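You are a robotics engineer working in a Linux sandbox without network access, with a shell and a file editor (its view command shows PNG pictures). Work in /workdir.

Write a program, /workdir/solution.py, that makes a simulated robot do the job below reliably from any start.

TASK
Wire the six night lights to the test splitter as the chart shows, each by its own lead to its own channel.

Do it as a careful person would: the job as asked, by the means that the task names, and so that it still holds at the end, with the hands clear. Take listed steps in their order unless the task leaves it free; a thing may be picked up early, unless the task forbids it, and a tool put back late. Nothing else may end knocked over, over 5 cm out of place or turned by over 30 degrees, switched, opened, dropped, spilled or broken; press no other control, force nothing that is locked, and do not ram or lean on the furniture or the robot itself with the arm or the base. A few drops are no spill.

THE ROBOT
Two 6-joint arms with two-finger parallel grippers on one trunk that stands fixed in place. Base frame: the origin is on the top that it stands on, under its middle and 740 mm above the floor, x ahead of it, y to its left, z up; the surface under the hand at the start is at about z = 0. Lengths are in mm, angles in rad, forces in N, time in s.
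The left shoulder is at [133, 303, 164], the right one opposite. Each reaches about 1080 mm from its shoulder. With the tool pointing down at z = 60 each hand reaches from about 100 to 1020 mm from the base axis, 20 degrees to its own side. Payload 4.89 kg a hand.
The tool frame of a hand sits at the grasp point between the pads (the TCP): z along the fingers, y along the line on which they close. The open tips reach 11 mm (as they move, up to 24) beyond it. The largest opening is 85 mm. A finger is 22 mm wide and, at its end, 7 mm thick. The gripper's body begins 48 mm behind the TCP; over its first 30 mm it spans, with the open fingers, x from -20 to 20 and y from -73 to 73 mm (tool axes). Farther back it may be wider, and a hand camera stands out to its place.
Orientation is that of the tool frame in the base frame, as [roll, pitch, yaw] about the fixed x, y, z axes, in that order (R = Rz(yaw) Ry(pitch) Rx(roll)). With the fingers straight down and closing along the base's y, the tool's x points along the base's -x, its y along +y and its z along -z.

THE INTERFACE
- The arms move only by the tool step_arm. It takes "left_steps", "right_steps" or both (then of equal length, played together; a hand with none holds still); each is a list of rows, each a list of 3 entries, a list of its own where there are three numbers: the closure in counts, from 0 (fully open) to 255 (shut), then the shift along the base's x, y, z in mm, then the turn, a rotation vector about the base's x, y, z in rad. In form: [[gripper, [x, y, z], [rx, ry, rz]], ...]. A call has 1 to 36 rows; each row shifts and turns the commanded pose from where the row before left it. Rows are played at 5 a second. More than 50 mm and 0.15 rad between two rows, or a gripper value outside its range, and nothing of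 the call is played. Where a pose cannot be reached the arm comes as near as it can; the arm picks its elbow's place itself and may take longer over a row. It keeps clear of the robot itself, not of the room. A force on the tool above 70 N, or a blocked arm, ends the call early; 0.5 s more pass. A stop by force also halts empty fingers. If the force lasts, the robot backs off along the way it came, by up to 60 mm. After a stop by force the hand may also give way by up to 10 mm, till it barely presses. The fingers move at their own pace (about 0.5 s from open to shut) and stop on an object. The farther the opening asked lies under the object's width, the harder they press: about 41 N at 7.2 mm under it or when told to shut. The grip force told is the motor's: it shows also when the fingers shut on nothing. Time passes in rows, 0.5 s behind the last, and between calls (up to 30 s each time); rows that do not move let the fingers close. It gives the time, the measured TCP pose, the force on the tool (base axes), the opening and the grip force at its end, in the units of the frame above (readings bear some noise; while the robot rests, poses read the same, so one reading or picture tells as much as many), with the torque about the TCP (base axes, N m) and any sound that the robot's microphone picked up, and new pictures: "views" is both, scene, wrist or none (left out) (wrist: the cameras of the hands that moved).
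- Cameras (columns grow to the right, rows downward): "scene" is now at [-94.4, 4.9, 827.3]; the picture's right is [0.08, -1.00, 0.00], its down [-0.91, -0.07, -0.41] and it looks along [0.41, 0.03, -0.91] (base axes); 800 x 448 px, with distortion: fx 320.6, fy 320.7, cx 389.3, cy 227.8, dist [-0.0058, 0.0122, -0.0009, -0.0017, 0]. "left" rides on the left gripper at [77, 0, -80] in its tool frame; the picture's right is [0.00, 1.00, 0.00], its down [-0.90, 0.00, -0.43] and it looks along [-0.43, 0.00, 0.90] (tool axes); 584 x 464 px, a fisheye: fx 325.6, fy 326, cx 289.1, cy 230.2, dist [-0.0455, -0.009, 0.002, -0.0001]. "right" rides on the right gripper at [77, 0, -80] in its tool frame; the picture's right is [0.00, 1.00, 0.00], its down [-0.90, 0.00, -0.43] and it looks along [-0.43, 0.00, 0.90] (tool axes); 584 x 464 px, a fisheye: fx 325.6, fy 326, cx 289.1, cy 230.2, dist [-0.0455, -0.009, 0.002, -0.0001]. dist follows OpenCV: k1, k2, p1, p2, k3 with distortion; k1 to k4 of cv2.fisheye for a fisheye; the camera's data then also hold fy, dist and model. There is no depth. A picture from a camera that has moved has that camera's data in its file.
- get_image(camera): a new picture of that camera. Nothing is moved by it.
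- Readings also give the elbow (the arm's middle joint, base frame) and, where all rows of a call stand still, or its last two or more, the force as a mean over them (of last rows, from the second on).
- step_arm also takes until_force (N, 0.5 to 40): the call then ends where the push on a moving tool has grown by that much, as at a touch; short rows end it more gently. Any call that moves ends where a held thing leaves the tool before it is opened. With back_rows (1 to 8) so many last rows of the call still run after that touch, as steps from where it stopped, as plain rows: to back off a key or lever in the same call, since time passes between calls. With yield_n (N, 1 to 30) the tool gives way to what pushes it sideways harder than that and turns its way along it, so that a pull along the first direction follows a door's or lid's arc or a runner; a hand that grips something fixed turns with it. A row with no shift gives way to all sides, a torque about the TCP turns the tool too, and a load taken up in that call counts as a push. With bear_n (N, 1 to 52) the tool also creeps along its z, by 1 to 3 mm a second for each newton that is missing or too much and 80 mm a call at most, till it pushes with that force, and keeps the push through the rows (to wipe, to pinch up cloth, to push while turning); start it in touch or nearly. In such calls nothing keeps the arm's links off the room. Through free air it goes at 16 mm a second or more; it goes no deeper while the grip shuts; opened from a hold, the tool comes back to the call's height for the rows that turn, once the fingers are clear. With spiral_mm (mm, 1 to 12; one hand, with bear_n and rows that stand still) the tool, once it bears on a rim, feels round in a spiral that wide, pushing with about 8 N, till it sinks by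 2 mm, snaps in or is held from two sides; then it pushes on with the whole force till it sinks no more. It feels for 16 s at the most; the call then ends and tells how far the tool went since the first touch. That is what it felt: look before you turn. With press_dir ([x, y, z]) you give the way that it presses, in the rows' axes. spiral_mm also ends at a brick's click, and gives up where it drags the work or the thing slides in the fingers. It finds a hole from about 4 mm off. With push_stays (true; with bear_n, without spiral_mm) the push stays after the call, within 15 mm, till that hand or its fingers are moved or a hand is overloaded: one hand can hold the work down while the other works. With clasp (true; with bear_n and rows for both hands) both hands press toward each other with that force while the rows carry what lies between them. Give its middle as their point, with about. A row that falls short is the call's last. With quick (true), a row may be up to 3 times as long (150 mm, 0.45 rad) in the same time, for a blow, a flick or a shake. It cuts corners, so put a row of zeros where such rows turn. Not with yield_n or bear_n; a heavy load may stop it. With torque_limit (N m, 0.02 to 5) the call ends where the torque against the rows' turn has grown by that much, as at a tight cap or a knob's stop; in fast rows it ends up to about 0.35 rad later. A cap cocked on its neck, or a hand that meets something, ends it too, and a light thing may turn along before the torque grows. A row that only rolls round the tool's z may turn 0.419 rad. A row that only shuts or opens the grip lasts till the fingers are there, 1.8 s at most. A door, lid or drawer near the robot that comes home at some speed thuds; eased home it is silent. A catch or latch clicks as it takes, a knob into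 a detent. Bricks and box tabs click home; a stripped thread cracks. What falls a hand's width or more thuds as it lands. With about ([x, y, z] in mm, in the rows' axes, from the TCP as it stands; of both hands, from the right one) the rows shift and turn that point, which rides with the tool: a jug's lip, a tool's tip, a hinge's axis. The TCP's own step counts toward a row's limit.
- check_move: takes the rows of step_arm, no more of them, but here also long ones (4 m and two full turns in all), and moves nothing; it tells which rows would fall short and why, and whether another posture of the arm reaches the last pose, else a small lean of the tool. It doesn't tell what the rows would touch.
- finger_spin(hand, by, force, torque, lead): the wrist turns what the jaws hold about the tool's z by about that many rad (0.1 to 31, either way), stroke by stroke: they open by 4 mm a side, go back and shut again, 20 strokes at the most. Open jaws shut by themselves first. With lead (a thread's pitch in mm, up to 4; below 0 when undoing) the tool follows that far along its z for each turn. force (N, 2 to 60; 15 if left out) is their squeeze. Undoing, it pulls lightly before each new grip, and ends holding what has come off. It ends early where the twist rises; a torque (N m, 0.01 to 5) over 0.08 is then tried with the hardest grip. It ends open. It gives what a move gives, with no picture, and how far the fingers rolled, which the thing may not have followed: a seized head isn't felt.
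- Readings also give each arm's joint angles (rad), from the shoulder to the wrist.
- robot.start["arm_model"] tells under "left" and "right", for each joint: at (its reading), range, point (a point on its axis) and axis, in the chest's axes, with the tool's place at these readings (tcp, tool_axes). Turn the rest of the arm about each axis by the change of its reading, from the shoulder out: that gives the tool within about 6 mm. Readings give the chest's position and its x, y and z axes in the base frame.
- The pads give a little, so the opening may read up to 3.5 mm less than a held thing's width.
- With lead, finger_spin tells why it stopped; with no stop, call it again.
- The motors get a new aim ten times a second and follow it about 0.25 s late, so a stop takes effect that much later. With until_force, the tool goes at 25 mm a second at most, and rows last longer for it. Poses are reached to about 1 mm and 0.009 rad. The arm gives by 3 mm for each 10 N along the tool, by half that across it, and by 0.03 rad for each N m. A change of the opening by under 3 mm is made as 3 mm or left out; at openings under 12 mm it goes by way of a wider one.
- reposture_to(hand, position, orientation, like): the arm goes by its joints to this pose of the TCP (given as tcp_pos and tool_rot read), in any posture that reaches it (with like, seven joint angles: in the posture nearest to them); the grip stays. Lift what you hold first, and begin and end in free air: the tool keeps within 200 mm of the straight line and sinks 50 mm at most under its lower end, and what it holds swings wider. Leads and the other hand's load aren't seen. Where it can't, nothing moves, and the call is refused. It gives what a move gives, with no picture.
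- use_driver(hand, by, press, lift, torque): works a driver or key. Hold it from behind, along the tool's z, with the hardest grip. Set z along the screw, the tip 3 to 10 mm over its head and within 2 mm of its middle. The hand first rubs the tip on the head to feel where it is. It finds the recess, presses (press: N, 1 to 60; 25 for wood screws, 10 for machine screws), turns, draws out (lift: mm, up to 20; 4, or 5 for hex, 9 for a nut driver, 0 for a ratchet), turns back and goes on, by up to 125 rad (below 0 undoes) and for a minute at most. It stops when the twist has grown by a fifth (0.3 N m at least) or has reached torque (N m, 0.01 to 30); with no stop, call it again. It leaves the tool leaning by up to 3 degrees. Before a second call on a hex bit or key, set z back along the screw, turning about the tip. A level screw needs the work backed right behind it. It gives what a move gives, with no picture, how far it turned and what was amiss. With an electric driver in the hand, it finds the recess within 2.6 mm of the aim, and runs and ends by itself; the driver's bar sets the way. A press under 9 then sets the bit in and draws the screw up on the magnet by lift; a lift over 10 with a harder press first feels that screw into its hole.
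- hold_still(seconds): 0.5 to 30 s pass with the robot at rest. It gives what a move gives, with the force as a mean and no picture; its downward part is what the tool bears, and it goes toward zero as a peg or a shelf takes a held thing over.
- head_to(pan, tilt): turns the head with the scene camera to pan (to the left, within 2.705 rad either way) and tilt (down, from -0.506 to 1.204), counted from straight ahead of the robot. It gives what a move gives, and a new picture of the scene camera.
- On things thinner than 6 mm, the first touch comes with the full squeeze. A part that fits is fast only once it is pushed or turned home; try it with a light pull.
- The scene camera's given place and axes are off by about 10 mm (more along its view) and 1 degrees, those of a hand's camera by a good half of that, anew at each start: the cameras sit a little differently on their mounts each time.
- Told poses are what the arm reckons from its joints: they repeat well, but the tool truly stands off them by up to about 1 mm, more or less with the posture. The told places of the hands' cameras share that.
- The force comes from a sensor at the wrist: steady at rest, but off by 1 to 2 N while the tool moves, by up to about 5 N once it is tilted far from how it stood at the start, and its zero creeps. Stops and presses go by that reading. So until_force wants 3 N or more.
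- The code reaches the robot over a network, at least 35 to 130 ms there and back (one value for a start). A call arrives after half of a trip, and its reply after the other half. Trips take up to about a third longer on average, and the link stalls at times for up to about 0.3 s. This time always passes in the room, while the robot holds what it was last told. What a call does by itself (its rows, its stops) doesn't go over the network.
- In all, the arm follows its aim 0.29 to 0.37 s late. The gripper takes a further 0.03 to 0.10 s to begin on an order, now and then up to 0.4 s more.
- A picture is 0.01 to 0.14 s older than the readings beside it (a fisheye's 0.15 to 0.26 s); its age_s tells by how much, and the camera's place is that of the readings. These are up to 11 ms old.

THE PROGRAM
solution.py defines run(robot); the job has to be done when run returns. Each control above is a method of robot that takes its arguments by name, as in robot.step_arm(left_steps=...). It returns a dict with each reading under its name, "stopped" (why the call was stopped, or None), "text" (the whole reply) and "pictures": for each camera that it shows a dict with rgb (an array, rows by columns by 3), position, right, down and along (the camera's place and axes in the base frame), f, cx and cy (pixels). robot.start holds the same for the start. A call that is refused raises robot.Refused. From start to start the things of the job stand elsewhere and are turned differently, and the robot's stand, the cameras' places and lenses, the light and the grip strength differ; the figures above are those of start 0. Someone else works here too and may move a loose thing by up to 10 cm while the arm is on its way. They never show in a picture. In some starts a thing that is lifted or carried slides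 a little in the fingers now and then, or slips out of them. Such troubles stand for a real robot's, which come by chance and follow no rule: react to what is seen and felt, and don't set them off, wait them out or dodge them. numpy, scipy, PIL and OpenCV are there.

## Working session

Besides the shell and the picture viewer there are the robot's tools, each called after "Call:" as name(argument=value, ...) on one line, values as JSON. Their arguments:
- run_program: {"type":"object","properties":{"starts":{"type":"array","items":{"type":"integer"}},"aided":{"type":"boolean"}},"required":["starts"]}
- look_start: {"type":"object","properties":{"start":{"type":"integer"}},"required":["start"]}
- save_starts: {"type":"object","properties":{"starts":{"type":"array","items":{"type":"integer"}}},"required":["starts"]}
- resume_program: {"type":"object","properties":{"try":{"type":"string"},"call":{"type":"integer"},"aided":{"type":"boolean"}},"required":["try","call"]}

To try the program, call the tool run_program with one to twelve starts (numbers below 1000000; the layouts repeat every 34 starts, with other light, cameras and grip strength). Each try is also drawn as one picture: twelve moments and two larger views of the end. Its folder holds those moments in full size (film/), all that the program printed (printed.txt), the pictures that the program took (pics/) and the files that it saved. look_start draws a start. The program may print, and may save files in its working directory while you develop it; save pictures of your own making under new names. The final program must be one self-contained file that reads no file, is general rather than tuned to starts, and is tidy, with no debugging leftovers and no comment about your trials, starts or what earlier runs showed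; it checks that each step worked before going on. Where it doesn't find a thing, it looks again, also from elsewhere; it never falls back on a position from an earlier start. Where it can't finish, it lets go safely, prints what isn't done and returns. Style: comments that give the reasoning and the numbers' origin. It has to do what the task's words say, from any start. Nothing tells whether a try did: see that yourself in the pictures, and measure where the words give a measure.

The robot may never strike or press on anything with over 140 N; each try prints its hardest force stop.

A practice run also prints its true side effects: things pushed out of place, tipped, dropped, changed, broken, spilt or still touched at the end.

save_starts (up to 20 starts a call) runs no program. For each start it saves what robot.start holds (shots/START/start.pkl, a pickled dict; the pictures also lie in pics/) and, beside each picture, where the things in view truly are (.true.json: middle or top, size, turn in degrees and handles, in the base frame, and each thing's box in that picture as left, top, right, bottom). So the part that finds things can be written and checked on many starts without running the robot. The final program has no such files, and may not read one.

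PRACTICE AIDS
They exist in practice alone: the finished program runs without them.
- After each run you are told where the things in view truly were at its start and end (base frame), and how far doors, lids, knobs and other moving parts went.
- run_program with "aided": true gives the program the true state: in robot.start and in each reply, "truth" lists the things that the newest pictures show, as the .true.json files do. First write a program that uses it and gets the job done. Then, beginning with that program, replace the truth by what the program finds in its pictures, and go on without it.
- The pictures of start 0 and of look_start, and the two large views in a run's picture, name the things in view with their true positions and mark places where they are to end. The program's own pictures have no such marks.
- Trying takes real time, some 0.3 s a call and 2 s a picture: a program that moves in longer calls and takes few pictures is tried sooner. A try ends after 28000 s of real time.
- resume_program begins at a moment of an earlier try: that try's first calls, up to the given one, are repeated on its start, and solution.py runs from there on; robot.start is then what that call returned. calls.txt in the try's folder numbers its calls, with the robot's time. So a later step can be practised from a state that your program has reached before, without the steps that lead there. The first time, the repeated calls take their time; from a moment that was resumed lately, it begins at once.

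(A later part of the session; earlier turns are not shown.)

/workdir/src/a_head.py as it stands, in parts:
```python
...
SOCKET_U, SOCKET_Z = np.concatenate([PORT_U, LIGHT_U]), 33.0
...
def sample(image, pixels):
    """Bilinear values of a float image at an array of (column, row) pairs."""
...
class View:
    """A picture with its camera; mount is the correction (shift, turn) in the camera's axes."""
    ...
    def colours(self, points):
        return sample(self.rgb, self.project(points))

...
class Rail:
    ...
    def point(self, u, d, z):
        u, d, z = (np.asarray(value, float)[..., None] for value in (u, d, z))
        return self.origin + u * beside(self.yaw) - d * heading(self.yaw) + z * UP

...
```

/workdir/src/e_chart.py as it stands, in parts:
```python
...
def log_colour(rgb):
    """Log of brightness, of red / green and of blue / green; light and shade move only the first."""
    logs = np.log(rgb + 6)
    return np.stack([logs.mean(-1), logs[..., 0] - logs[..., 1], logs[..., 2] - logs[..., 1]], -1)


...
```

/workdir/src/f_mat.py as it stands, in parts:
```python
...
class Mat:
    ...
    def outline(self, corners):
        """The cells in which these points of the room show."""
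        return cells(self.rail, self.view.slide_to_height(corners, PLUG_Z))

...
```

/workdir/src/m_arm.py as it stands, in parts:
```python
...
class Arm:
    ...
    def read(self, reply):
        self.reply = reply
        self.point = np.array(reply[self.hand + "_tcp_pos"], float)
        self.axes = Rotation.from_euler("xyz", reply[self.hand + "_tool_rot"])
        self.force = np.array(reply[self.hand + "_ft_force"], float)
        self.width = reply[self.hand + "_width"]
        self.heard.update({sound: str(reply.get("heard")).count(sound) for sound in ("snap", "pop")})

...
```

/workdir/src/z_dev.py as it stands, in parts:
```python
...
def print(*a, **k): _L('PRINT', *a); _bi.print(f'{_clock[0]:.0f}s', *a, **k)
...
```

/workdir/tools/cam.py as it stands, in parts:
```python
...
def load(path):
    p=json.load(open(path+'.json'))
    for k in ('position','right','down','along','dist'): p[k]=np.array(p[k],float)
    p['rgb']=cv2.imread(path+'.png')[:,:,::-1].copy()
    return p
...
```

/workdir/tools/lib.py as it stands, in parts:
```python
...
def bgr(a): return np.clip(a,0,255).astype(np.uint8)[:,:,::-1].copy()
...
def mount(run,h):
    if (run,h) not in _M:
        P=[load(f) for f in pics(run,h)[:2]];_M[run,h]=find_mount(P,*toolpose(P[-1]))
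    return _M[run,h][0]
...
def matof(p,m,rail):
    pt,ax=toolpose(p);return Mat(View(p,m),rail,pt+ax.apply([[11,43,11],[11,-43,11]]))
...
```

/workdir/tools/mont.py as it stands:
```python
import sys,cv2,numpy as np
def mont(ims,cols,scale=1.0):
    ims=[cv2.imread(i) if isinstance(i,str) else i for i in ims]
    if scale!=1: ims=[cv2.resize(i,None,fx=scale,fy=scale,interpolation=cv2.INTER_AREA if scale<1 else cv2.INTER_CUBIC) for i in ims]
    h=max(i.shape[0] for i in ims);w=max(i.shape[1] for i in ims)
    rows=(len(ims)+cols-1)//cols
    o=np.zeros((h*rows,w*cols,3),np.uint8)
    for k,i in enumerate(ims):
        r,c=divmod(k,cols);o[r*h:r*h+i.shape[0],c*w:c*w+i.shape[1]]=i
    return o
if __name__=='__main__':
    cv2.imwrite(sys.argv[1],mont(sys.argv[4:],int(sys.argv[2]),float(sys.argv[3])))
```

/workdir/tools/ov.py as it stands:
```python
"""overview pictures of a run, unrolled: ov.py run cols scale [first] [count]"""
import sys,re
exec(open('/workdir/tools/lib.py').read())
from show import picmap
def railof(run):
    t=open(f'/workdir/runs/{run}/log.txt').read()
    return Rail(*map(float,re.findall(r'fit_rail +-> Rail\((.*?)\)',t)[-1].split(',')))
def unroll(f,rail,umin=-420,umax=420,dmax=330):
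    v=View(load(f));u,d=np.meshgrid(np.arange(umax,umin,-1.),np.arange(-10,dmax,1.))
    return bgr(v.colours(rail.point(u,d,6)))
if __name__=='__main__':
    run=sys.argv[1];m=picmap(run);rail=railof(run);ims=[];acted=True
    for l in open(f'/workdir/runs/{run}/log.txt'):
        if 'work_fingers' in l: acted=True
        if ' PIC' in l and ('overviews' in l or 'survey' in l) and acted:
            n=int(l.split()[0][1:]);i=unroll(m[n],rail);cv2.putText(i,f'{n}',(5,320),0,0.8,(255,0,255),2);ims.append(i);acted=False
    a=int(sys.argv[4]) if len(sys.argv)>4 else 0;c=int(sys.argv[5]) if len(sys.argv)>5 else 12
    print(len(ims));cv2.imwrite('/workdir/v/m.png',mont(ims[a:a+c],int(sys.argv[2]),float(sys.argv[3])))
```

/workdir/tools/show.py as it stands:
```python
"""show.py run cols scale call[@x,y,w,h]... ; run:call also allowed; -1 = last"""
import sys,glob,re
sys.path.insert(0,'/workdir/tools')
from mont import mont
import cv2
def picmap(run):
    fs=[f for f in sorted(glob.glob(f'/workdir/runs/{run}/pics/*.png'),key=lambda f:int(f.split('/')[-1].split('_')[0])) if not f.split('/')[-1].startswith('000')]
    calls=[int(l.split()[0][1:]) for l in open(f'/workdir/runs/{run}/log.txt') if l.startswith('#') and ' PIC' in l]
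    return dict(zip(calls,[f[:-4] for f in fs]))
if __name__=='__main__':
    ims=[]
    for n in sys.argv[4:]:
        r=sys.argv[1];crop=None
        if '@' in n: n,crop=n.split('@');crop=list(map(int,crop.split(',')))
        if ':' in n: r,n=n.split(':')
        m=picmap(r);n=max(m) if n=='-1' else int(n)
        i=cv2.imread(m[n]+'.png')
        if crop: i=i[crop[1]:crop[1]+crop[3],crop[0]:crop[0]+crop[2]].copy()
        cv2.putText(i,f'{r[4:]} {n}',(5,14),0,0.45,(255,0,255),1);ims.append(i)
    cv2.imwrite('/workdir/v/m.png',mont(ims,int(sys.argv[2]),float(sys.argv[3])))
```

```bash
cd /workdir && cat src/z_dev.py; cat tools/lib.py; cat tools/sum.py
```

```text
# ---------------------------------------------------------------- development wrapper
import sys as _sys, time as _time, re as _re, pickle as _pickle, traceback as _tb, builtins as _bi
_log = open('log.txt', 'w'); _T = {}; _clock = [0.0]; _n = [0]
np.set_printoptions(precision=2, suppress=True, linewidth=220)
def _L(*a): _bi.print(*a, file=_log, flush=True)
def print(*a, **k): _L('PRINT', *a); _bi.print(f'{_clock[0]:.0f}s', *a, **k)
def _fmt(x):
    if isinstance(x, Hold): return f"<{x.arm.hand} {x.colour} {x.plug.kind if x.plug else 'cord'} ->{x.socket} at {x.pose[:3].round(1)} yaw {np.degrees(x.pose[3]):.0f} tilt {np.degrees(x.pose[4]):.0f} open {x.opening} shift {(x.point-x.plug.centre)@heading(x.plug.yaw) if x.plug else 0:.1f} cost {x.cost:.1f}" + (f" land {x.track.points[-1][:2].round()} tc{x.track.cost:.1f}" if x.track else '') + '>'
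    if isinstance(x, Plug):
        t = _T.get(f'{x.colour} {x.kind} plug'); e = ''
        if t:
            d = x.centre - t['centre']; y = np.radians(t['yaw'] - 90); e = f" err[{d@heading(y):.1f},{d@beside(y):.1f},{np.degrees(wrap(x.yaw-y)):.0f}] z{t['centre'][2]:.0f}"
        return f"<{x.colour} {x.kind} {x.centre[:2].round()} {np.degrees(x.yaw):.0f} s{x.score:.2f}{e}>"
    if isinstance(x, Rail): return f'Rail({x.origin[0]:.2f},{x.origin[1]:.2f},{x.yaw:.5f})'
    if isinstance(x, Arm): return x.hand
    if isinstance(x, (Mat, View, Job, Bench)): return ''
    if isinstance(x, (list, tuple)): return '[' + ' '.join(map(_fmt, x[:6])) + ']'
    if isinstance(x, float): return f'{x:.2f}'
    return str(x).replace('\n', '')[:200]
def _wrap(owner, name, args=True):
    f = owner[name] if isinstance(owner, dict) else getattr(owner, name)
    def g(*a, **k):
        r = f(*a, **k); _L(f'   = {name}', ' '.join(map(_fmt, a)) if args else '', '->', _fmt(r)); return r
    if isinstance(owner, dict): owner[name] = g
    else: setattr(owner, name, g)
for _f in ('find_plugs', 'next_lead'): _wrap(Bench, _f, False)
_wrap(Job, 'plan', False); _wrap(Mat, 'filled')
class _Cap(BaseException): pass
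_CAP = 900
for _f in ('find_rail', 'fit_rail', 'read_chart', 'find_mount'): _wrap(globals(), _f, False)
class _Spy:
    def __init__(self, robot): self._r = robot; self.start = robot.start; self.Refused = robot.Refused
    def __getattr__(self, name):
        f = getattr(self._r, name)
        def g(**k):
            fr = _sys._getframe(1); names = []; loc = {}
            while fr and len(names) < 5:
                names.append(fr.f_code.co_name)
                for v in ('hold', 'mouth', 'tip', 'seen', 'socket'):
                    if v in fr.f_locals and v not in loc: loc[v] = fr.f_locals[v]
                fr = fr.f_back
            if _clock[0] > _CAP: raise _Cap()
            if _MODE == 'weak' and 'push' in names and k.get('until_force', 0) > 12: k['until_force'] = 12
            r = f(**k); _n[0] += 1; _clock[0] = r.get('clock', _clock[0])
            for t in r.get('truth') or []: _T[t['name']] = t
            who = '<'.join(n for n in names if n not in ('play', 'g', 'step', 'wire', 'run', '_run', 'advance', '<genexpr>', '<module>', '_run_code', '_run_module_as_main'))
            if name == 'check_move':
                if 'fall short' in r['text']: _L(f'#{_n[0]} check', who, _re.search(r'\(row.*?;', r['text'] + '(row ?;').group(0))
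                return r
            h = 'left' if 'left_steps' in k else 'right'
            p = np.array(r[h + '_tcp_pos']); R = Rotation.from_euler('xyz', r[h + '_tool_rot'])
            s = f"#{_n[0]} {_clock[0]:.1f}s {who} {h[0]} {p} F{np.array(r[h+'_ft_force'])} w{r[h+'_width']}"
            if 'until_force' in k: s += f" uf{k['until_force']}"
            if r.get('stopped'): s += ' STOP' + ('' if 'as much as was asked' in r['stopped'] else ' !!' + r['stopped'])
            if 'out of reach' in r['text']: s += ' !!REACH ' + _re.search('out of reach.*', r['text']).group(0)[40:]
            if r.get('heard'): s += f" HEARD {r['heard']}"
            if 'mouth' in loc and loc.get('tip') is not None and loc['mouth'] is not None and norm(p - loc['mouth']) < 80:
                s += f" tip{p + R.apply(loc['tip']) - loc['mouth']} rot{np.degrees((R * tool_axes(0, loc['hold'].pose[4]).inv()).as_rotvec()).round(1)}"
            if r.get('pictures'):
                s += ' PIC'
                if loc.get('hold') and loc['hold'].plug and r[h + '_width'] < 30:
                    pl = loc['hold'].plug; t = next((t for t in r.get('truth') or [] if t['name'] == f'{pl.colour} {pl.kind} plug'), None)
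                    if t: s += f" inhand{R.inv().apply(t['centre'] - p).round(1)} tilt{t['tilt']}"
            _L(s); return r
        return g
_fs = find_socket
def find_socket(view, rail, socket, reach):
    r = _fs(view, rail, socket, reach)
    if reach > 4:
        st = np.arange(-reach, reach, FACE_STEP)
        _L('   = find_socket', socket, None if r is None else (r - rail.point(SOCKET_U[socket], 0, SOCKET_Z))[:2], round(float(face_match(view, rail, SOCKET_U[socket] + st, SOCKET_Z + st, socket < 6).max()), 2))
    return r
_run = run
_MODES = {561.6: 'weak', 467.8: 'weak', 557.8: 'yank'}; _MODE = None
_step = Job.step; _done = []
def _devstep(job):
    b = job.bench
    if _MODE == 'yank' and b and len(b.fast) == 4 and not _done:
        _done.append(1); s = min(b.fast); arm = next(a for a in job.by_turn() if serves(a, job.rail, s))
        h = b.seated_hold(arm, s); job.look_from(arm, h.hover); job.take(h); arm.move(arm.shifted(-40 * heading(job.rail.yaw)), step=5); job.let_go(arm); print('yanked', s)
    return _step(job)
Job.step = _devstep
def run(robot):
    global _MODE, _CAP
    _MODE = _MODES.get(robot.start['right_tcp_pos'][0]); _CAP = 400 if _MODE == 'weak' else _CAP
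    try: _run(_Spy(robot))
    except _Cap: print('CAP')
    except Exception: _L(_tb.format_exc()); raise
import glob,sys
sys.path.insert(0,'/workdir/tools')
exec(''.join(open(f).read() for f in sorted(glob.glob('/workdir/src/[a-y]_*.py'))))
from cam import load
from mont import mont
import pickle,json,time,re
np.set_printoptions(precision=2,suppress=True,linewidth=160)
def bgr(a): return np.clip(a,0,255).astype(np.uint8)[:,:,::-1].copy()
def truth(path):
    return {t['name']:t for t in json.load(open(path+'.true.json'))['things']}
def toolpose(p):
    """tool pose from a hand picture's told camera pose"""
    Rc=np.column_stack([p['right'],p['down'],p['along']]);a=np.arctan2(.4306,.9026)
    C=np.array([[0,1,0],[-np.cos(a),0,-np.sin(a)],[-np.sin(a),0,np.cos(a)]]).T
    R=Rotation.from_matrix(Rc@C.T);return p['position']-R.apply([77,0,-80]),R
def pics(run,h): return [f[:-4] for f in sorted(glob.glob(f'/workdir/runs/{run}/pics/*_{h}.png'))]
_M={}
def mount(run,h):
    if (run,h) not in _M:
        P=[load(f) for f in pics(run,h)[:2]];_M[run,h]=find_mount(P,*toolpose(P[-1]))
    return _M[run,h][0]
COL=dict(red=(255,0,0),green=(0,200,0),blue=(0,80,255),yellow=(255,230,0),white=(255,255,255),black=(170,0,200))
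def matof(p,m,rail):
    pt,ax=toolpose(p);return Mat(View(p,m),rail,pt+ax.apply([[11,43,11],[11,-43,11]]))
def showmat(M,plugs=()):
    a=M.view.colours(M.rail.point(MAT_U[None],MAT_D[:,None],6))*(0.35+0.65*M.seen[...,None])
    b=np.zeros_like(a)+50*M.seen[...,None]
    for c,s in M.shares.items(): b+=s[...,None]*np.array(COL[c])
    a,b=bgr(a),bgr(b)
    for p in plugs:
        for part in plug_parts(p.kind,p.centre,p.yaw)[:2]:
            cv2.polylines(a,[cv2.convexHull(np.round(M.outline(part)*16).astype(np.int32))],True,(255,0,255),1,cv2.LINE_AA,4)
    r,c=np.nonzero(M.seen);sl=np.s_[:r.max()+1,c.min():c.max()+1]
    return a[sl][:,::-1].copy(),b[sl][:,::-1].copy()
"""sum.py run [from_s to_s]: one line per take"""
import sys,re
run=sys.argv[1];lo=float(sys.argv[2]) if len(sys.argv)>2 else 0;hi=float(sys.argv[3]) if len(sys.argv)>3 else 1e9
t=0;plan='';looks=0;cur=None;out=[]
for l in open(f'/workdir/runs/{run}/log.txt'):
    l=l.rstrip()
    m=re.match(r'#(\d+) ([\d.]+)s',l)
    if m: t=float(m.group(2));n=int(m.group(1))
    if not lo<=t<=hi: continue
    if '= plan' in l: plan=l.split('-> ',1)[1]
    if ' PIC' in l and 'look_from' in l: looks+=1
    if l.startswith('#') and 'work_fingers<take' in l:
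        ih=re.search(r'w[\d.]+ PIC.*',l).group(0).replace(' PIC','')
        out.append(f"#{n} {t:.0f}s L{looks} {re.sub(r' open .* cost',' c',plan)} {ih}");looks=0
    elif l.startswith('#') and 'push<plug_in' in l and out:
        d=re.search(r'tip\[ *(\S+)',l);out[-1]+=f" |{re.search(r'uf(\d+)',l).group(1)}:{float(d.group(1)) if d else 0:.1f}"+('*' if 'snap' in l else '')+('POP' if 'pop' in l else '')
    elif l.startswith('PRINT') or '!!' in l or ('HEARD' in l) or 'Error' in l: out.append(f'    {t:.0f}s '+l[:230])
print('\n'.join(out))
```

```bash
cd /workdir && grep -h "work_fingers<take" runs/01[0-4]_*/log.txt | grep -o " w[0-9.]*" | tr -d ' w' | sort -n | uniq -c | awk '{printf "%s:%s ",$2,$1}'; echo; for r in runs/014_* runs/013_*; do echo $r $(grep -m3 "find_mount" $r/log.txt | awk '{print $NF}' | tr -d ']' | tr '\n' ' ') $(grep "fit_rail" $r/log.txt | tail -1 | awk '{print $NF}') $(grep -c find_mount $r/log.txt) ; done; grep -m4 find_mount runs/014_start23/log.txt; python3 tools/sum.py 014_start30 | cut -c1-220
```

```text
:430 0.7:1 0.8:1 1.1:1 1.2:1 1.3:1 1.5:2 1.7:5 1.9:1 2.0:2 2.1:1 2.2:1 2.3:4 2.4:7 2.5:1 2.8:3 2.9:1 3.0:1 6.0:1 6.1:1 6.8:1 7.2:1 10.8:2 11.5:30 11.6:25 11.7:2 11.8:8 11.9:25 12.0:48 12.1:24 12.2:10 16.6:10 16.7:13 16.8:86 16.9:10 17.0:6 17.1:22 17.2:48 17.3:12 18.8:2 18.9:1 19.3:5 19.5:3 
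runs/014_start1 1.00 1.00 Rail(443.89,430.62,0.00002) 2
runs/014_start12 0.99 0.95 Rail(443.20,329.88,-0.00059) 2
runs/014_start13 0.99 0.95 Rail(392.26,380.35,-0.00228) 2
runs/014_start14 0.97 Rail(394.85,79.73,0.00080) 1
runs/014_start17 0.96 0.94 Rail(443.79,430.19,-0.00295) 2
runs/014_start23 0.78 0.82 0.99 Rail(444.27,430.19,0.02381) 4
runs/014_start25 0.93 1.00 Rail(444.20,430.20,0.00056) 2
runs/014_start3 0.99 0.96 Rail(445.67,131.36,-0.00314) 2
runs/014_start30 0.99 1.00 Rail(443.01,129.89,-0.00118) 2
runs/014_start32 0.94 0.99 Rail(444.65,430.34,0.00090) 2
runs/014_start4 1.00 0.96 Rail(394.97,480.57,0.00079) 2
runs/014_start9 0.99 0.99 Rail(444.74,329.79,-0.00280) 2
runs/013_start0 0.98 1.00 Rail(393.51,80.08,0.00128) 2
runs/013_start11 1.00 0.96 Rail(443.68,279.26,-0.00416) 2
runs/013_start13 0.96 0.96 Rail(392.31,380.13,-0.00218) 2
runs/013_start16 0.97 Rail(394.41,80.34,-0.00001) 1
runs/013_start2 0.99 1.00 Rail(443.00,331.62,-0.00236) 2
runs/013_start25 0
runs/013_start26 0.99 Rail(393.66,79.77,-0.00198) 1
runs/013_start30 0.99 1.00 Rail(443.37,129.71,-0.00237) 2
runs/013_start5 0.99 0.99 Rail(444.55,329.60,-0.00201) 2
runs/013_start7 0.96 1.00 Rail(443.99,330.06,-0.00121) 2
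   = find_mount  -> [[-2.91 -0.15 -1.85  0.    0.   -0.01] 0.78]
   = find_mount  -> [[-1.56 -1.1  -0.83 -0.   -0.    0.01] 0.82]
   = find_mount  -> [[ 1.33  3.86 12.13 -0.01  0.    0.  ] 0.99]
   = find_mount  -> [[-0.92 -1.43 -0.8  -0.   -0.    0.01] 0.99]
#18 49s L3 <left black flat ->1 at [324.2 119.9  25.5] yaw 93 tilt 0 c 0.0 land [150. 280.] tc9.8> w16.8 inhand[-3.7 -0.3 19.4] tilt90 |12:3.0 |19:5.7 |27:9.4*
#49 96s L3 <left green flat ->3 at [334.6 373.1  25.5] yaw 51 tilt 0 c 0.0 land [167. -78.] tc9.6> w16.8 |12:4.8 |19:5.8 |27:9.5*
#68 134s L2 <left black flat ->1 at [427.1 176.4  52.5] yaw -0 tilt 0 c 9.0 land [69. 91.] tc17.3> w17.2 inhand[-4.2  0.1 19.7] tilt90
    136s #69 136.2s move<pull_out l [407.6 177.1  52.2] F[ 0.5 -0.9 -0.2] w17.2 HEARD pop |12:3.7 |19:6.8 |27:10.0*
#90 177s L2 <left black round ->6 at [ 86.9 114.4  25.5] yaw -154 tilt 0 c 0.0> w12.0 inhand[-2.8  0.6 19.4] tilt90 |12:8.4 |19:11.1*
#109 211s L2 <left blue flat ->0 at [341.7 -55.7  25.5] yaw 92 tilt 0 c 0.0 land [292. 479.] tc4.8> w16.8 inhand[-4.4  0.2 19.4] tilt90 |12:7.8 |19:9.9*
#133 253s L3 <left green flat ->3 at [427.  114.4  52.5] yaw -0 tilt 0 c 9.0 land [69. 29.] tc7.8> w17.2
    255s #134 255.3s move<pull_out l [406.9 114.6  52.1] F[ 0.8 -0.7  0. ] w17.2 HEARD pop |12:3.9 |19:7.0 |27:9.1*
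#157 300s L3 <left green round ->11 at [52.7 59.2 25.5] yaw -155 tilt 0 c 0.0> w11.6 |12:10.7*
#173 330s L2 <left blue flat ->0 at [427.1 207.4  52.5] yaw -0 tilt 0 c 9.0 land [ 69. 122.] tc5.1> w17.2 inhand[-4.  -0.5 19.4] tilt90
    332s #174 331.5s move<pull_out l [407.3 207.5  52.1] F[ 1.4 -0.3 -1.2] w17.2 HEARD pop |12:6.4 |19:10.1*
#194 370s L2 <left blue round ->8 at [135.3 131.1  25.5] yaw -111 tilt 0 c 0.0> w11.6 inhand[-3.9  0.5 20.3] tilt90 |12:5.9 |19:10.1*
#215 414s L2 <right red cord ->None at [244.7 374.5  22.7] yaw 318 tilt 0 c 31.8 land [138. -76.] tc7.3> w2.3
#239 463s L3 <left red flat ->2 at [343.1 122.   25.5] yaw -23 tilt 0 c 0.0 land [309. 485.] tc2.2> w17.2 inhand[-4.1 -0.6 19.8] tilt89 |12:5.7 |19:9.2*
#260 511s L2 <right red round ->7 at [283.7 399.1  25.5] yaw 78 tilt 0 c 0.0> w12.0 inhand[-1.6  0.3 20. ] tilt90 |12:5.9 |19:6.6 |27:10.6*
#289 551s L4 <right yellow flat ->4 at [223.1 -74.   25.5] yaw 98 tilt 0 c 0.0 land [ 291. -188.] tc2.5> w16.8 inhand[-2.3 -0.1 19.6] tilt90 |12:5.6 |19:9.7*
#309 589s L2 <right yellow round ->9 at [ 293.  -194.3   25.5] yaw -75 tilt 0 c 0.0> w12.0 inhand[-1.9 -0.4 19.1] tilt90 |12:5.8 |19:7.0 |27:9.9*
#329 620s L2 <right white flat ->5 at [233.   94.5  25.5] yaw 86 tilt 0 c 0.0 land [ 292. -179.] tc1.9> w17.2 inhand[-0.1 -0.1 19.4] tilt90 |12:7.1 |19:8.2 |27:12.4*
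#351 660s L2 <right white round ->10 at [ 242.  -103.4   25.5] yaw -96 tilt 0 c 0.0> w12.0 inhand[-2.9  0.1 18.9] tilt90 |12:7.1 |19:9.6*
#397 741s L12 <left black round ->6 at [427.4 467.9  52.5] yaw -0 tilt 0 c 9.0 land [308. 129.] tc2.5> w12.0 inhand[-3.  -0.  19.7] tilt90
    742s #398 742.5s move<pull_out l [408.1 468.6  52.8] F[ 1.5 -0.1 -0.7] w12.0 HEARD pop
    746s #399 745.7s move l [427.  467.  438.1] F[ 1.   0.5 -0.7] w0.0 STOP !!stopped in row 13 (left hand): the held thing left the tool; the commanded pose is now the measured one HEARD thud
    746s PRINT Trying again: the left arm was stopped: stopped in row 13 (left hand): the held thing left the tool; the commanded pose is now the measured one.
    763s PRINT Trying again: no hold on the black lead is in reach.
    773s PRINT Trying again: no hold on the black lead is in reach.
    780s PRINT Trying again: no hold on the black lead is in reach.
#457 816s L16 <left black cord ->None at [363.3 221.6  22.7] yaw 313 tilt 0 c 38.8 land [138. -76.] tc18.0> w2.0
    820s #458 820.0s move l [364.1 226.8 368.6] F[  5.3   3.7 -32.5] w2.0 STOP !!stopped in row 14 (left hand): the force on the tool passed its limit at 98 N (the readings are from after the stop); the commanded pose is
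    829s PRINT Trying again: the left arm was stopped: stopped in row 14 (left hand): the force on the tool passed its limit at 98 N (the readings are from after the stop); the commanded pose is now the measured one.
#500 887s L6 <left black cord ->None at [363.3 221.6  22.7] yaw 313 tilt 0 c 38.8 land [138. -76.] tc18.0> w17.2
    889s #501 889.2s move<pull_out<press_home l [400.  114.8  55.4] F[ 0.2 -0.3 -0.5] w16.8 HEARD pop |12:-4.8 |19:-1.9
    902s PRINT CAP
```

```bash
cd /workdir && cat tools/mat.py; grep -n "filled" runs/014_*/log.txt | grep black | head -40 | cut -c1-120
```

```text
"""mat.py scale run:call[@x,y,w,h]..."""
import sys
exec(open('/workdir/tools/lib.py').read())
from show import picmap
from ov import railof
ims=[]
for a in sys.argv[2:]:
    crop=None
    if '@' in a: a,crop=a.split('@');crop=list(map(int,crop.split(',')))
    run,n=a.split(':');f=picmap(run)[int(n)];h=f.split('_')[-1]
    M=matof(load(f),mount(run,h),railof(run));P=[]
    for c in M.shares:
        p=M.plugs(c);P+=[q for q in p if q.score>0.55]
        if c in('white','black'): print(a,c,[(q.kind,q.centre[:2].round().tolist(),round(float(q.score),2)) for q in p])
    for i in showmat(M,P): ims.append(i if not crop else i[crop[1]:crop[1]+crop[3],crop[0]:crop[0]+crop[2]])
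cv2.imwrite('/workdir/v/m.png',mont(ims,2,float(sys.argv[1])))
runs/014_start1/log.txt:357:   = filled  black 6 -> 0.8431421
runs/014_start1/log.txt:361:   = filled  black 1 -> 0.0001890107
runs/014_start14/log.txt:171:   = filled  black 1 -> 0.20324945
runs/014_start14/log.txt:175:   = filled  black 6 -> 0.82510304
runs/014_start14/log.txt:454:   = filled  black 1 -> 0.0007208644
runs/014_start14/log.txt:461:   = filled  black 6 -> 0.7387316
runs/014_start17/log.txt:343:   = filled  black 6 -> 0.79650027
runs/014_start17/log.txt:347:   = filled  black 1 -> 0.10283626
runs/014_start23/log.txt:492:   = filled  black 1 -> 0.08217287
runs/014_start23/log.txt:497:   = filled  black 6 -> 0.7795437
runs/014_start25/log.txt:359:   = filled  black 1 -> 0.073932275
runs/014_start25/log.txt:363:   = filled  black 6 -> 0.8162166
runs/014_start25/log.txt:622:   = filled  black 6 -> 0.819756
runs/014_start25/log.txt:626:   = filled  black 1 -> 0.008396806
runs/014_start30/log.txt:420:   = filled  black 1 -> 0.029249096
runs/014_start30/log.txt:428:   = filled  black 6 -> 0.82987183
runs/014_start32/log.txt:372:   = filled  black 6 -> 0.6785004
runs/014_start32/log.txt:376:   = filled  black 1 -> 0.0
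runs/014_start4/log.txt:593:   = filled  black 6 -> 0.79491
runs/014_start4/log.txt:597:   = filled  black 1 -> 0.0
```

```bash
cd /workdir && grep -h "<plug_in\| plug_in" runs/01[0-4]_*/log.txt | grep -v let_go | grep -o " w[0-9][0-9.]*" | tr -d ' w' | sort -n | uniq -c | awk '{printf "%s:%s ",$2,$1}'; echo; cat tools/show.py | head -30; for s in 1 14 17 23 25 30 32 4; do grep -B6 "filled  black 1" runs/014_start$s/log.txt | grep PIC | tail -1 | awk -v s=$s '{print s,$1}'; done
```

```text
11.1:1 11.5:231 11.6:237 11.7:32 11.8:42 11.9:124 12.0:214 12.1:100 12.2:59 16.6:26 16.7:81 16.8:798 16.9:83 17.0:49 17.1:238 17.2:221 17.3:24 19.3:1 
"""show.py run cols scale call[@x,y,w,h]... ; run:call also allowed; -1 = last"""
import sys,glob,re
sys.path.insert(0,'/workdir/tools')
from mont import mont
import cv2
def picmap(run):
    fs=[f for f in sorted(glob.glob(f'/workdir/runs/{run}/pics/*.png'),key=lambda f:int(f.split('/')[-1].split('_')[0])) if not f.split('/')[-1].startswith('000')]
    calls=[int(l.split()[0][1:]) for l in open(f'/workdir/runs/{run}/log.txt') if l.startswith('#') and ' PIC' in l]
    return dict(zip(calls,[f[:-4] for f in fs]))
if __name__=='__main__':
    ims=[]
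    for n in sys.argv[4:]:
        r=sys.argv[1];crop=None
        if '@' in n: n,crop=n.split('@');crop=list(map(int,crop.split(',')))
        if ':' in n: r,n=n.split(':')
        m=picmap(r);n=max(m) if n=='-1' else int(n)
        i=cv2.imread(m[n]+'.png')
        if crop: i=i[crop[1]:crop[1]+crop[3],crop[0]:crop[0]+crop[2]].copy()
        cv2.putText(i,f'{r[4:]} {n}',(5,14),0,0.45,(255,0,255),1);ims.append(i)
    cv2.imwrite('/workdir/v/m.png',mont(ims,int(sys.argv[2]),float(sys.argv[3])))
1 #322
14 #395
17 #300
23 #435
25 #543
30 #363
32 #327
4 #502
```

```bash
cd /workdir && cat > tools/t_filled.py <<'EOF'
import sys
exec(open('/workdir/tools/lib.py').read())
from show import picmap
from ov import railof
ims=[]
for s,n in ((1,322),(14,395),(17,300),(23,435),(25,543),(30,363),(32,327),(4,502)):
    run=f'014_start{s}';f=picmap(run)[n];h=f.split('_')[-1];rail=railof(run)
    V=View(load(f),mount(run,h))
    row=[]
    for u in (SOCKET_U[1],SOCKET_U[1]+15.5,SOCKET_U[0]+31,SOCKET_U[5],SOCKET_U[5]-31):
        P=rail.point(u+np.arange(-4,5),np.arange(13,25)[:,None],SOCKET_Z+3)
        row.append(log_colour(V.colours(P)).mean((0,1)))
    print(s,*row)
    ims.append(bgr(V.colours(rail.point(np.arange(130,-130,-.5)[None],np.arange(-10,80,.5)[:,None],38))))
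cv2.imwrite('/workdir/v/m.png',mont(ims,2,1.0))
EOF
python3 tools/t_filled.py
```

```text
1 [ 4.62  0.12 -0.09] [ 4.57 -0.03  0.04] [ 4.92 -0.04  0.02] [ 5.46 -0.01 -0.03] [ 4.91 -0.03  0.01]
14 [ 4.62  0.13 -0.1 ] [ 4.61 -0.02  0.01] [ 4.96 -0.03  0.02] [ 5.48  0.01 -0.04] [ 4.93 -0.02  0.  ]
17 [ 4.7   0.16 -0.12] [4.71 0.   0.02] [ 5.03  0.   -0.01] [ 5.56 -0.   -0.02] [ 5.1   0.01 -0.02]
23 [ 4.59  0.11 -0.09] [ 4.6  -0.03  0.03] [ 4.94 -0.04  0.03] [ 4.99 -0.03  0.02] [ 4.96 -0.04  0.02]
25 [ 4.83  0.11 -0.08] [ 4.86 -0.03  0.03] [ 5.12 -0.05  0.03] [ 5.56  0.   -0.  ] [ 5.16 -0.04  0.02]
30 [ 4.73  0.11 -0.1 ] [ 4.7  -0.02  0.  ] [ 5.12 -0.04  0.01] [ 5.56 -0.   -0.  ] [ 5.11 -0.04  0.01]
32 [ 4.86  0.14 -0.12] [ 4.68 -0.04  0.04] [ 5.11 -0.02 -0.  ] [ 5.56 -0.   -0.  ] [ 5.09 -0.01 -0.02]
4 [ 4.7   0.12 -0.08] [ 4.6  -0.03  0.05] [ 4.96 -0.03  0.04] [ 5.52  0.   -0.01] [ 5.01 -0.02  0.02]
```

View /workdir/v/m.png

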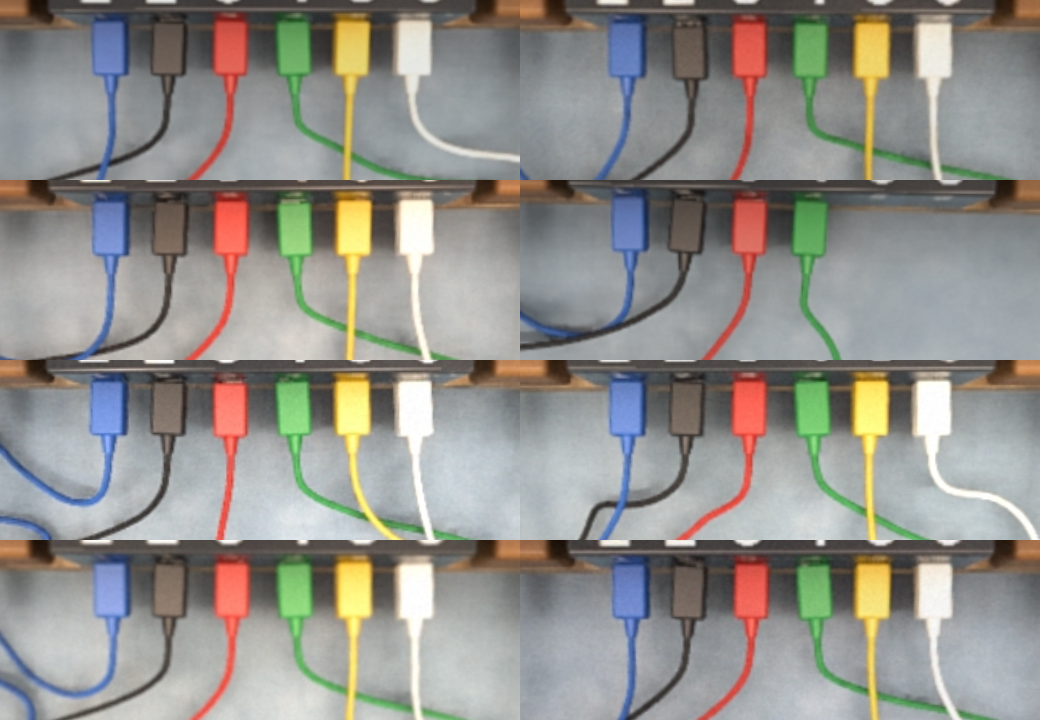

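```bash
cd /workdir && cat > tools/t_filled.py <<'EOF'
import sys
exec(open('/workdir/tools/lib.py').read())
from show import picmap
from ov import railof
chart={'blue':(0,8),'black':(1,6),'red':(2,7),'green':(3,11),'yellow':(4,9),'white':(5,10)}
for s in (1,14,17,23,25,30,32,4):
    run=f'014_start{s}';pm=picmap(run);rail=railof(run);n=None;todo={}
    for l in open(f'/workdir/runs/{run}/log.txt'):
        if l.startswith('#') and ' PIC' in l: n=int(l.split()[0][1:])
        if '= filled' in l: todo.setdefault(n,[]).append((l.split()[2],int(l.split()[3])))
    for n,L in todo.items():
        f=pm[n];h=f.split('_')[-1];M=matof(load(f),mount(run,h),rail);out=[]
        us=np.mean([SOCKET_U[k] for c,k in L])
        for c,ss in chart.items():
          for k in ss:
            if abs(SOCKET_U[k]-us)>110 : continue
            P=rail.point(SOCKET_U[k]+np.arange(-3,4),np.arange(13,25)[:,None],SOCKET_Z+3)
            Q=rail.point(SOCKET_U[k]+np.arange(-5,6),np.arange(30,44)[:,None],SOCKET_Z)
            q=sample(M.shares[c],M.outline(Q))
            out.append(f"{'+' if (c,k) in L else '-'}{c[:3]}{k}:{sample(M.shares[c],M.outline(P)).mean():.1f}/{q.max(1).mean():.1f}")
        print(s,n,*out)
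EOF
python3 tools/t_filled.py
```

```text
1 320 +blu8:1.0/1.0 +bla6:0.8/1.0 +red7:1.0/1.0
1 322 +blu0:1.0/1.0 +bla1:0.0/1.0 +red2:1.0/1.0 +gre3:1.0/1.0 +yel4:0.9/1.0 +whi5:1.0/1.0
1 324 +gre11:1.0/1.0 +yel9:1.0/1.0 +whi10:1.0/1.0
1 474 +blu8:1.0/1.0 +red7:1.0/1.0
1 476 +blu0:0.4/1.0 -bla1:0.5/1.0 +red2:1.0/1.0 +gre3:1.0/1.0 +yel4:0.9/1.0 +whi5:1.0/1.0
1 478 +gre11:1.0/1.0 +yel9:1.0/1.0 +whi10:1.0/1.0
14 143 -blu0:0.0/0.0 +bla1:0.2/1.0 -red2:0.0/0.0 +gre3:1.0/1.0 -yel4:0.0/0.0 -whi5:0.0/0.0
14 145 +blu8:1.0/1.0 +bla6:0.8/1.0 -red7:0.0/0.0
14 393 +gre11:1.0/1.0 +yel9:1.0/1.0 +whi10:1.0/1.0
14 395 +blu0:1.0/1.0 +bla1:0.0/1.0 +red2:1.0/1.0 +gre3:1.0/1.0 +yel4:1.0/1.0 +whi5:1.0/1.0
14 397 +blu8:1.0/1.0 +bla6:0.7/1.0 +red7:1.0/1.0
17 298 +blu8:1.0/1.0 +bla6:0.8/1.0 +red7:1.0/1.0
17 300 +blu0:1.0/1.0 +bla1:0.1/1.0 +red2:1.0/1.0 +gre3:1.0/1.0 +yel4:0.7/1.0 +whi5:0.7/1.0
17 302 +gre11:1.0/1.0 +yel9:1.0/1.0 +whi10:1.0/1.0
17 369 +blu8:1.0/1.0 +red7:1.0/1.0
17 371 +blu0:1.0/1.0 -bla1:0.0/0.0 +red2:1.0/1.0 +gre3:1.0/1.0 +yel4:0.6/1.0 +whi5:0.5/1.0
17 373 +gre11:1.0/1.0 +yel9:1.0/1.0 +whi10:1.0/1.0
17 519 +blu0:1.0/1.0 -blu8:0.9/1.0 -bla1:0.0/0.0 +red2:1.0/1.0 -gre3:1.0/1.0 -yel4:0.7/1.0
17 521 +blu8:1.0/1.0 +red7:1.0/1.0
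23 435 +blu0:1.0/1.0 +bla1:0.1/1.0 +red2:1.0/1.0 +gre3:1.0/1.0 -yel4:0.0/0.0 -whi5:0.0/0.0
23 437 +blu8:1.0/1.0 +bla6:0.8/1.0 +red7:1.0/1.0
25 296 +gre11:1.0/1.0 +whi10:1.0/1.0
25 299 +blu0:1.0/1.0 +bla1:0.1/1.0 -red2:0.0/0.0 +gre3:1.0/1.0 -yel4:0.0/0.0
25 301 +blu8:1.0/1.0 +bla6:0.8/1.0 -red7:0.0/0.0
25 541 +blu8:1.0/1.0 +bla6:0.8/1.0 +red7:1.0/1.0
25 543 +blu0:1.0/1.0 +bla1:0.0/1.0 +red2:1.0/1.0 +gre3:1.0/1.0 +yel4:0.6/1.0 +whi5:1.0/1.0
25 545 +gre11:1.0/1.0 +yel9:1.0/1.0 +whi10:1.0/1.0
30 361 +gre11:1.0/1.0 +yel9:1.0/1.0 +whi10:1.0/1.0
30 363 +blu0:1.0/1.0 +bla1:0.0/1.0 +red2:1.0/1.0 +gre3:1.0/1.0 +yel4:0.9/1.0 +whi5:1.0/1.0
30 366 +blu8:1.0/1.0 +bla6:0.9/1.0 +red7:1.0/1.0
30 465 +blu8:1.0/1.0 +red7:1.0/1.0
30 467 +blu0:0.0/0.0 -bla1:0.0/0.0 +red2:1.0/1.0 +gre3:1.0/1.0 +yel4:1.0/1.0 +whi5:1.0/1.0
30 469 +gre11:0.9/1.0 +yel9:1.0/1.0 +whi10:1.0/1.0
32 325 +blu8:1.0/1.0 +bla6:0.7/1.0 +red7:1.0/1.0
32 327 +blu0:1.0/1.0 +bla1:0.0/1.0 +red2:1.0/1.0 +gre3:1.0/1.0 +yel4:0.7/1.0 +whi5:0.8/1.0
32 329 +gre11:1.0/1.0 +yel9:1.0/1.0 +whi10:1.0/1.0
4 500 +blu8:1.0/1.0 +bla6:0.9/1.0 +red7:1.0/1.0
4 502 +blu0:1.0/1.0 +bla1:0.0/1.0 +red2:1.0/1.0 +gre3:1.0/1.0 +yel4:0.8/1.0 +whi5:1.0/1.0
4 504 +gre11:1.0/1.0 +yel9:1.0/1.0 +whi10:1.0/1.0
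```

```bash
cd /workdir && echo "sockets not found:"; grep -c "find_socket [0-9]* None" runs/01[1-4]_*/log.txt | grep -v ":0"; grep -h "= find_socket" runs/01[1-4]_*/log.txt | wc -l; python3 - <<'EOF'
import re,glob,collections
n=0;bad=collections.Counter();ex=[]
for f in sorted(glob.glob('/workdir/runs/01[34]_*/log.txt')):
    for l in open(f):
        if '= find_plugs' in l:
            for m in re.finditer(r'<(\w+) (\w+) \[(.*?)\] (\S+) s(\S+) err\[(\S+),(\S+),(\S+)\]',l):
                n+=1
                if abs(float(m[6]))+abs(float(m[7]))>25 and float(m[5])<0.68: bad[m[1],m[2]]+=1;ex.append((f[14:25],m[1],m[2],m[3],m[5]))
print(n,bad);print(ex[:40])
EOF
```

```text
sockets not found:
runs/013_start13/log.txt:1
runs/013_start2/log.txt:1
runs/014_start23/log.txt:3
runs/014_start25/log.txt:2
runs/014_start30/log.txt:1
runs/014_start32/log.txt:1
284
2643 Counter({('white', 'round'): 28, ('black', 'round'): 12, ('red', 'round'): 5})
[('013_start13', 'white', 'round', ' -1. 354.', '0.65'), ('013_start13', 'white', 'round', ' -0. 354.', '0.65'), ('013_start13', 'white', 'round', ' -2. 356.', '0.62'), ('013_start13', 'white', 'round', ' -1. 355.', '0.61'), ('013_start13', 'white', 'round', ' -1. 355.', '0.61'), ('013_start13', 'white', 'round', ' -0. 354.', '0.60'), ('013_start13', 'white', 'round', ' -1. 355.', '0.62'), ('013_start13', 'white', 'round', ' -1. 355.', '0.60'), ('013_start2/', 'white', 'round', '188. 106.', '0.62'), ('013_start30', 'white', 'round', ' 279. -300.', '0.55'), ('014_start1/', 'black', 'round', ' 92. 360.', '0.57'), ('014_start1/', 'black', 'round', ' 93. 361.', '0.62'), ('014_start1/', 'black', 'round', ' 92. 360.', '0.61'), ('014_start1/', 'black', 'round', ' 92. 361.', '0.58'), ('014_start1/', 'black', 'round', ' 91. 360.', '0.60'), ('014_start1/',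 'black', 'round', ' 93. 355.', '0.64'), ('014_start1/', 'black', 'round', ' 92. 360.', '0.62'), ('014_start1/', 'black', 'round', ' 88. 353.', '0.60'), ('014_start1/', 'black', 'round', ' 92. 361.', '0.58'), ('014_start12', 'black', 'round', ' 87. 473.', '0.60'), ('014_start13', 'red', 'round', ' 97. 704.', '0.65'), ('014_start13', 'white', 'round', ' -1. 355.', '0.65'), ('014_start13', 'white', 'round', ' -2. 357.', '0.64'), ('014_start13', 'white', 'round', ' 73. 516.', '0.57'), ('014_start13', 'white', 'round', ' 73. 516.', '0.60'), ('014_start13', 'white', 'round', ' 73. 517.', '0.59'), ('014_start13', 'white', 'round', ' -4. 360.', '0.60'), ('014_start13', 'white', 'round', ' 73. 517.', '0.62'), ('014_start13', 'white', 'round', ' 73. 518.', '0.62'), ('014_start14', 'white', 'round', '-25.  12.', '0.59'), ('014_start14', 'white', 'round', ' 68. 519.', '0.59'), ('014_start17', 'white', 'round', '416.  -2.', '0.66'), ('014_start17', 'black', 'round', '331. 747.', '0.67'), ('014_start17', 'white', 'round', '417.  -1.', '0.67'), ('014_start17', 'white', 'round', '416.  -0.', '0.65'), ('014_start23', 'white', 'round', '233. 391.', '0.61'), ('014_start23', 'white', 'round', '233. 389.', '0.62'), ('014_start23', 'white', 'round', '232. 388.', '0.62'), ('014_start23', 'white', 'round', '220. 429.', '0.61'), ('014_start4/', 'black', 'round', '223. 757.', '0.56')]
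```

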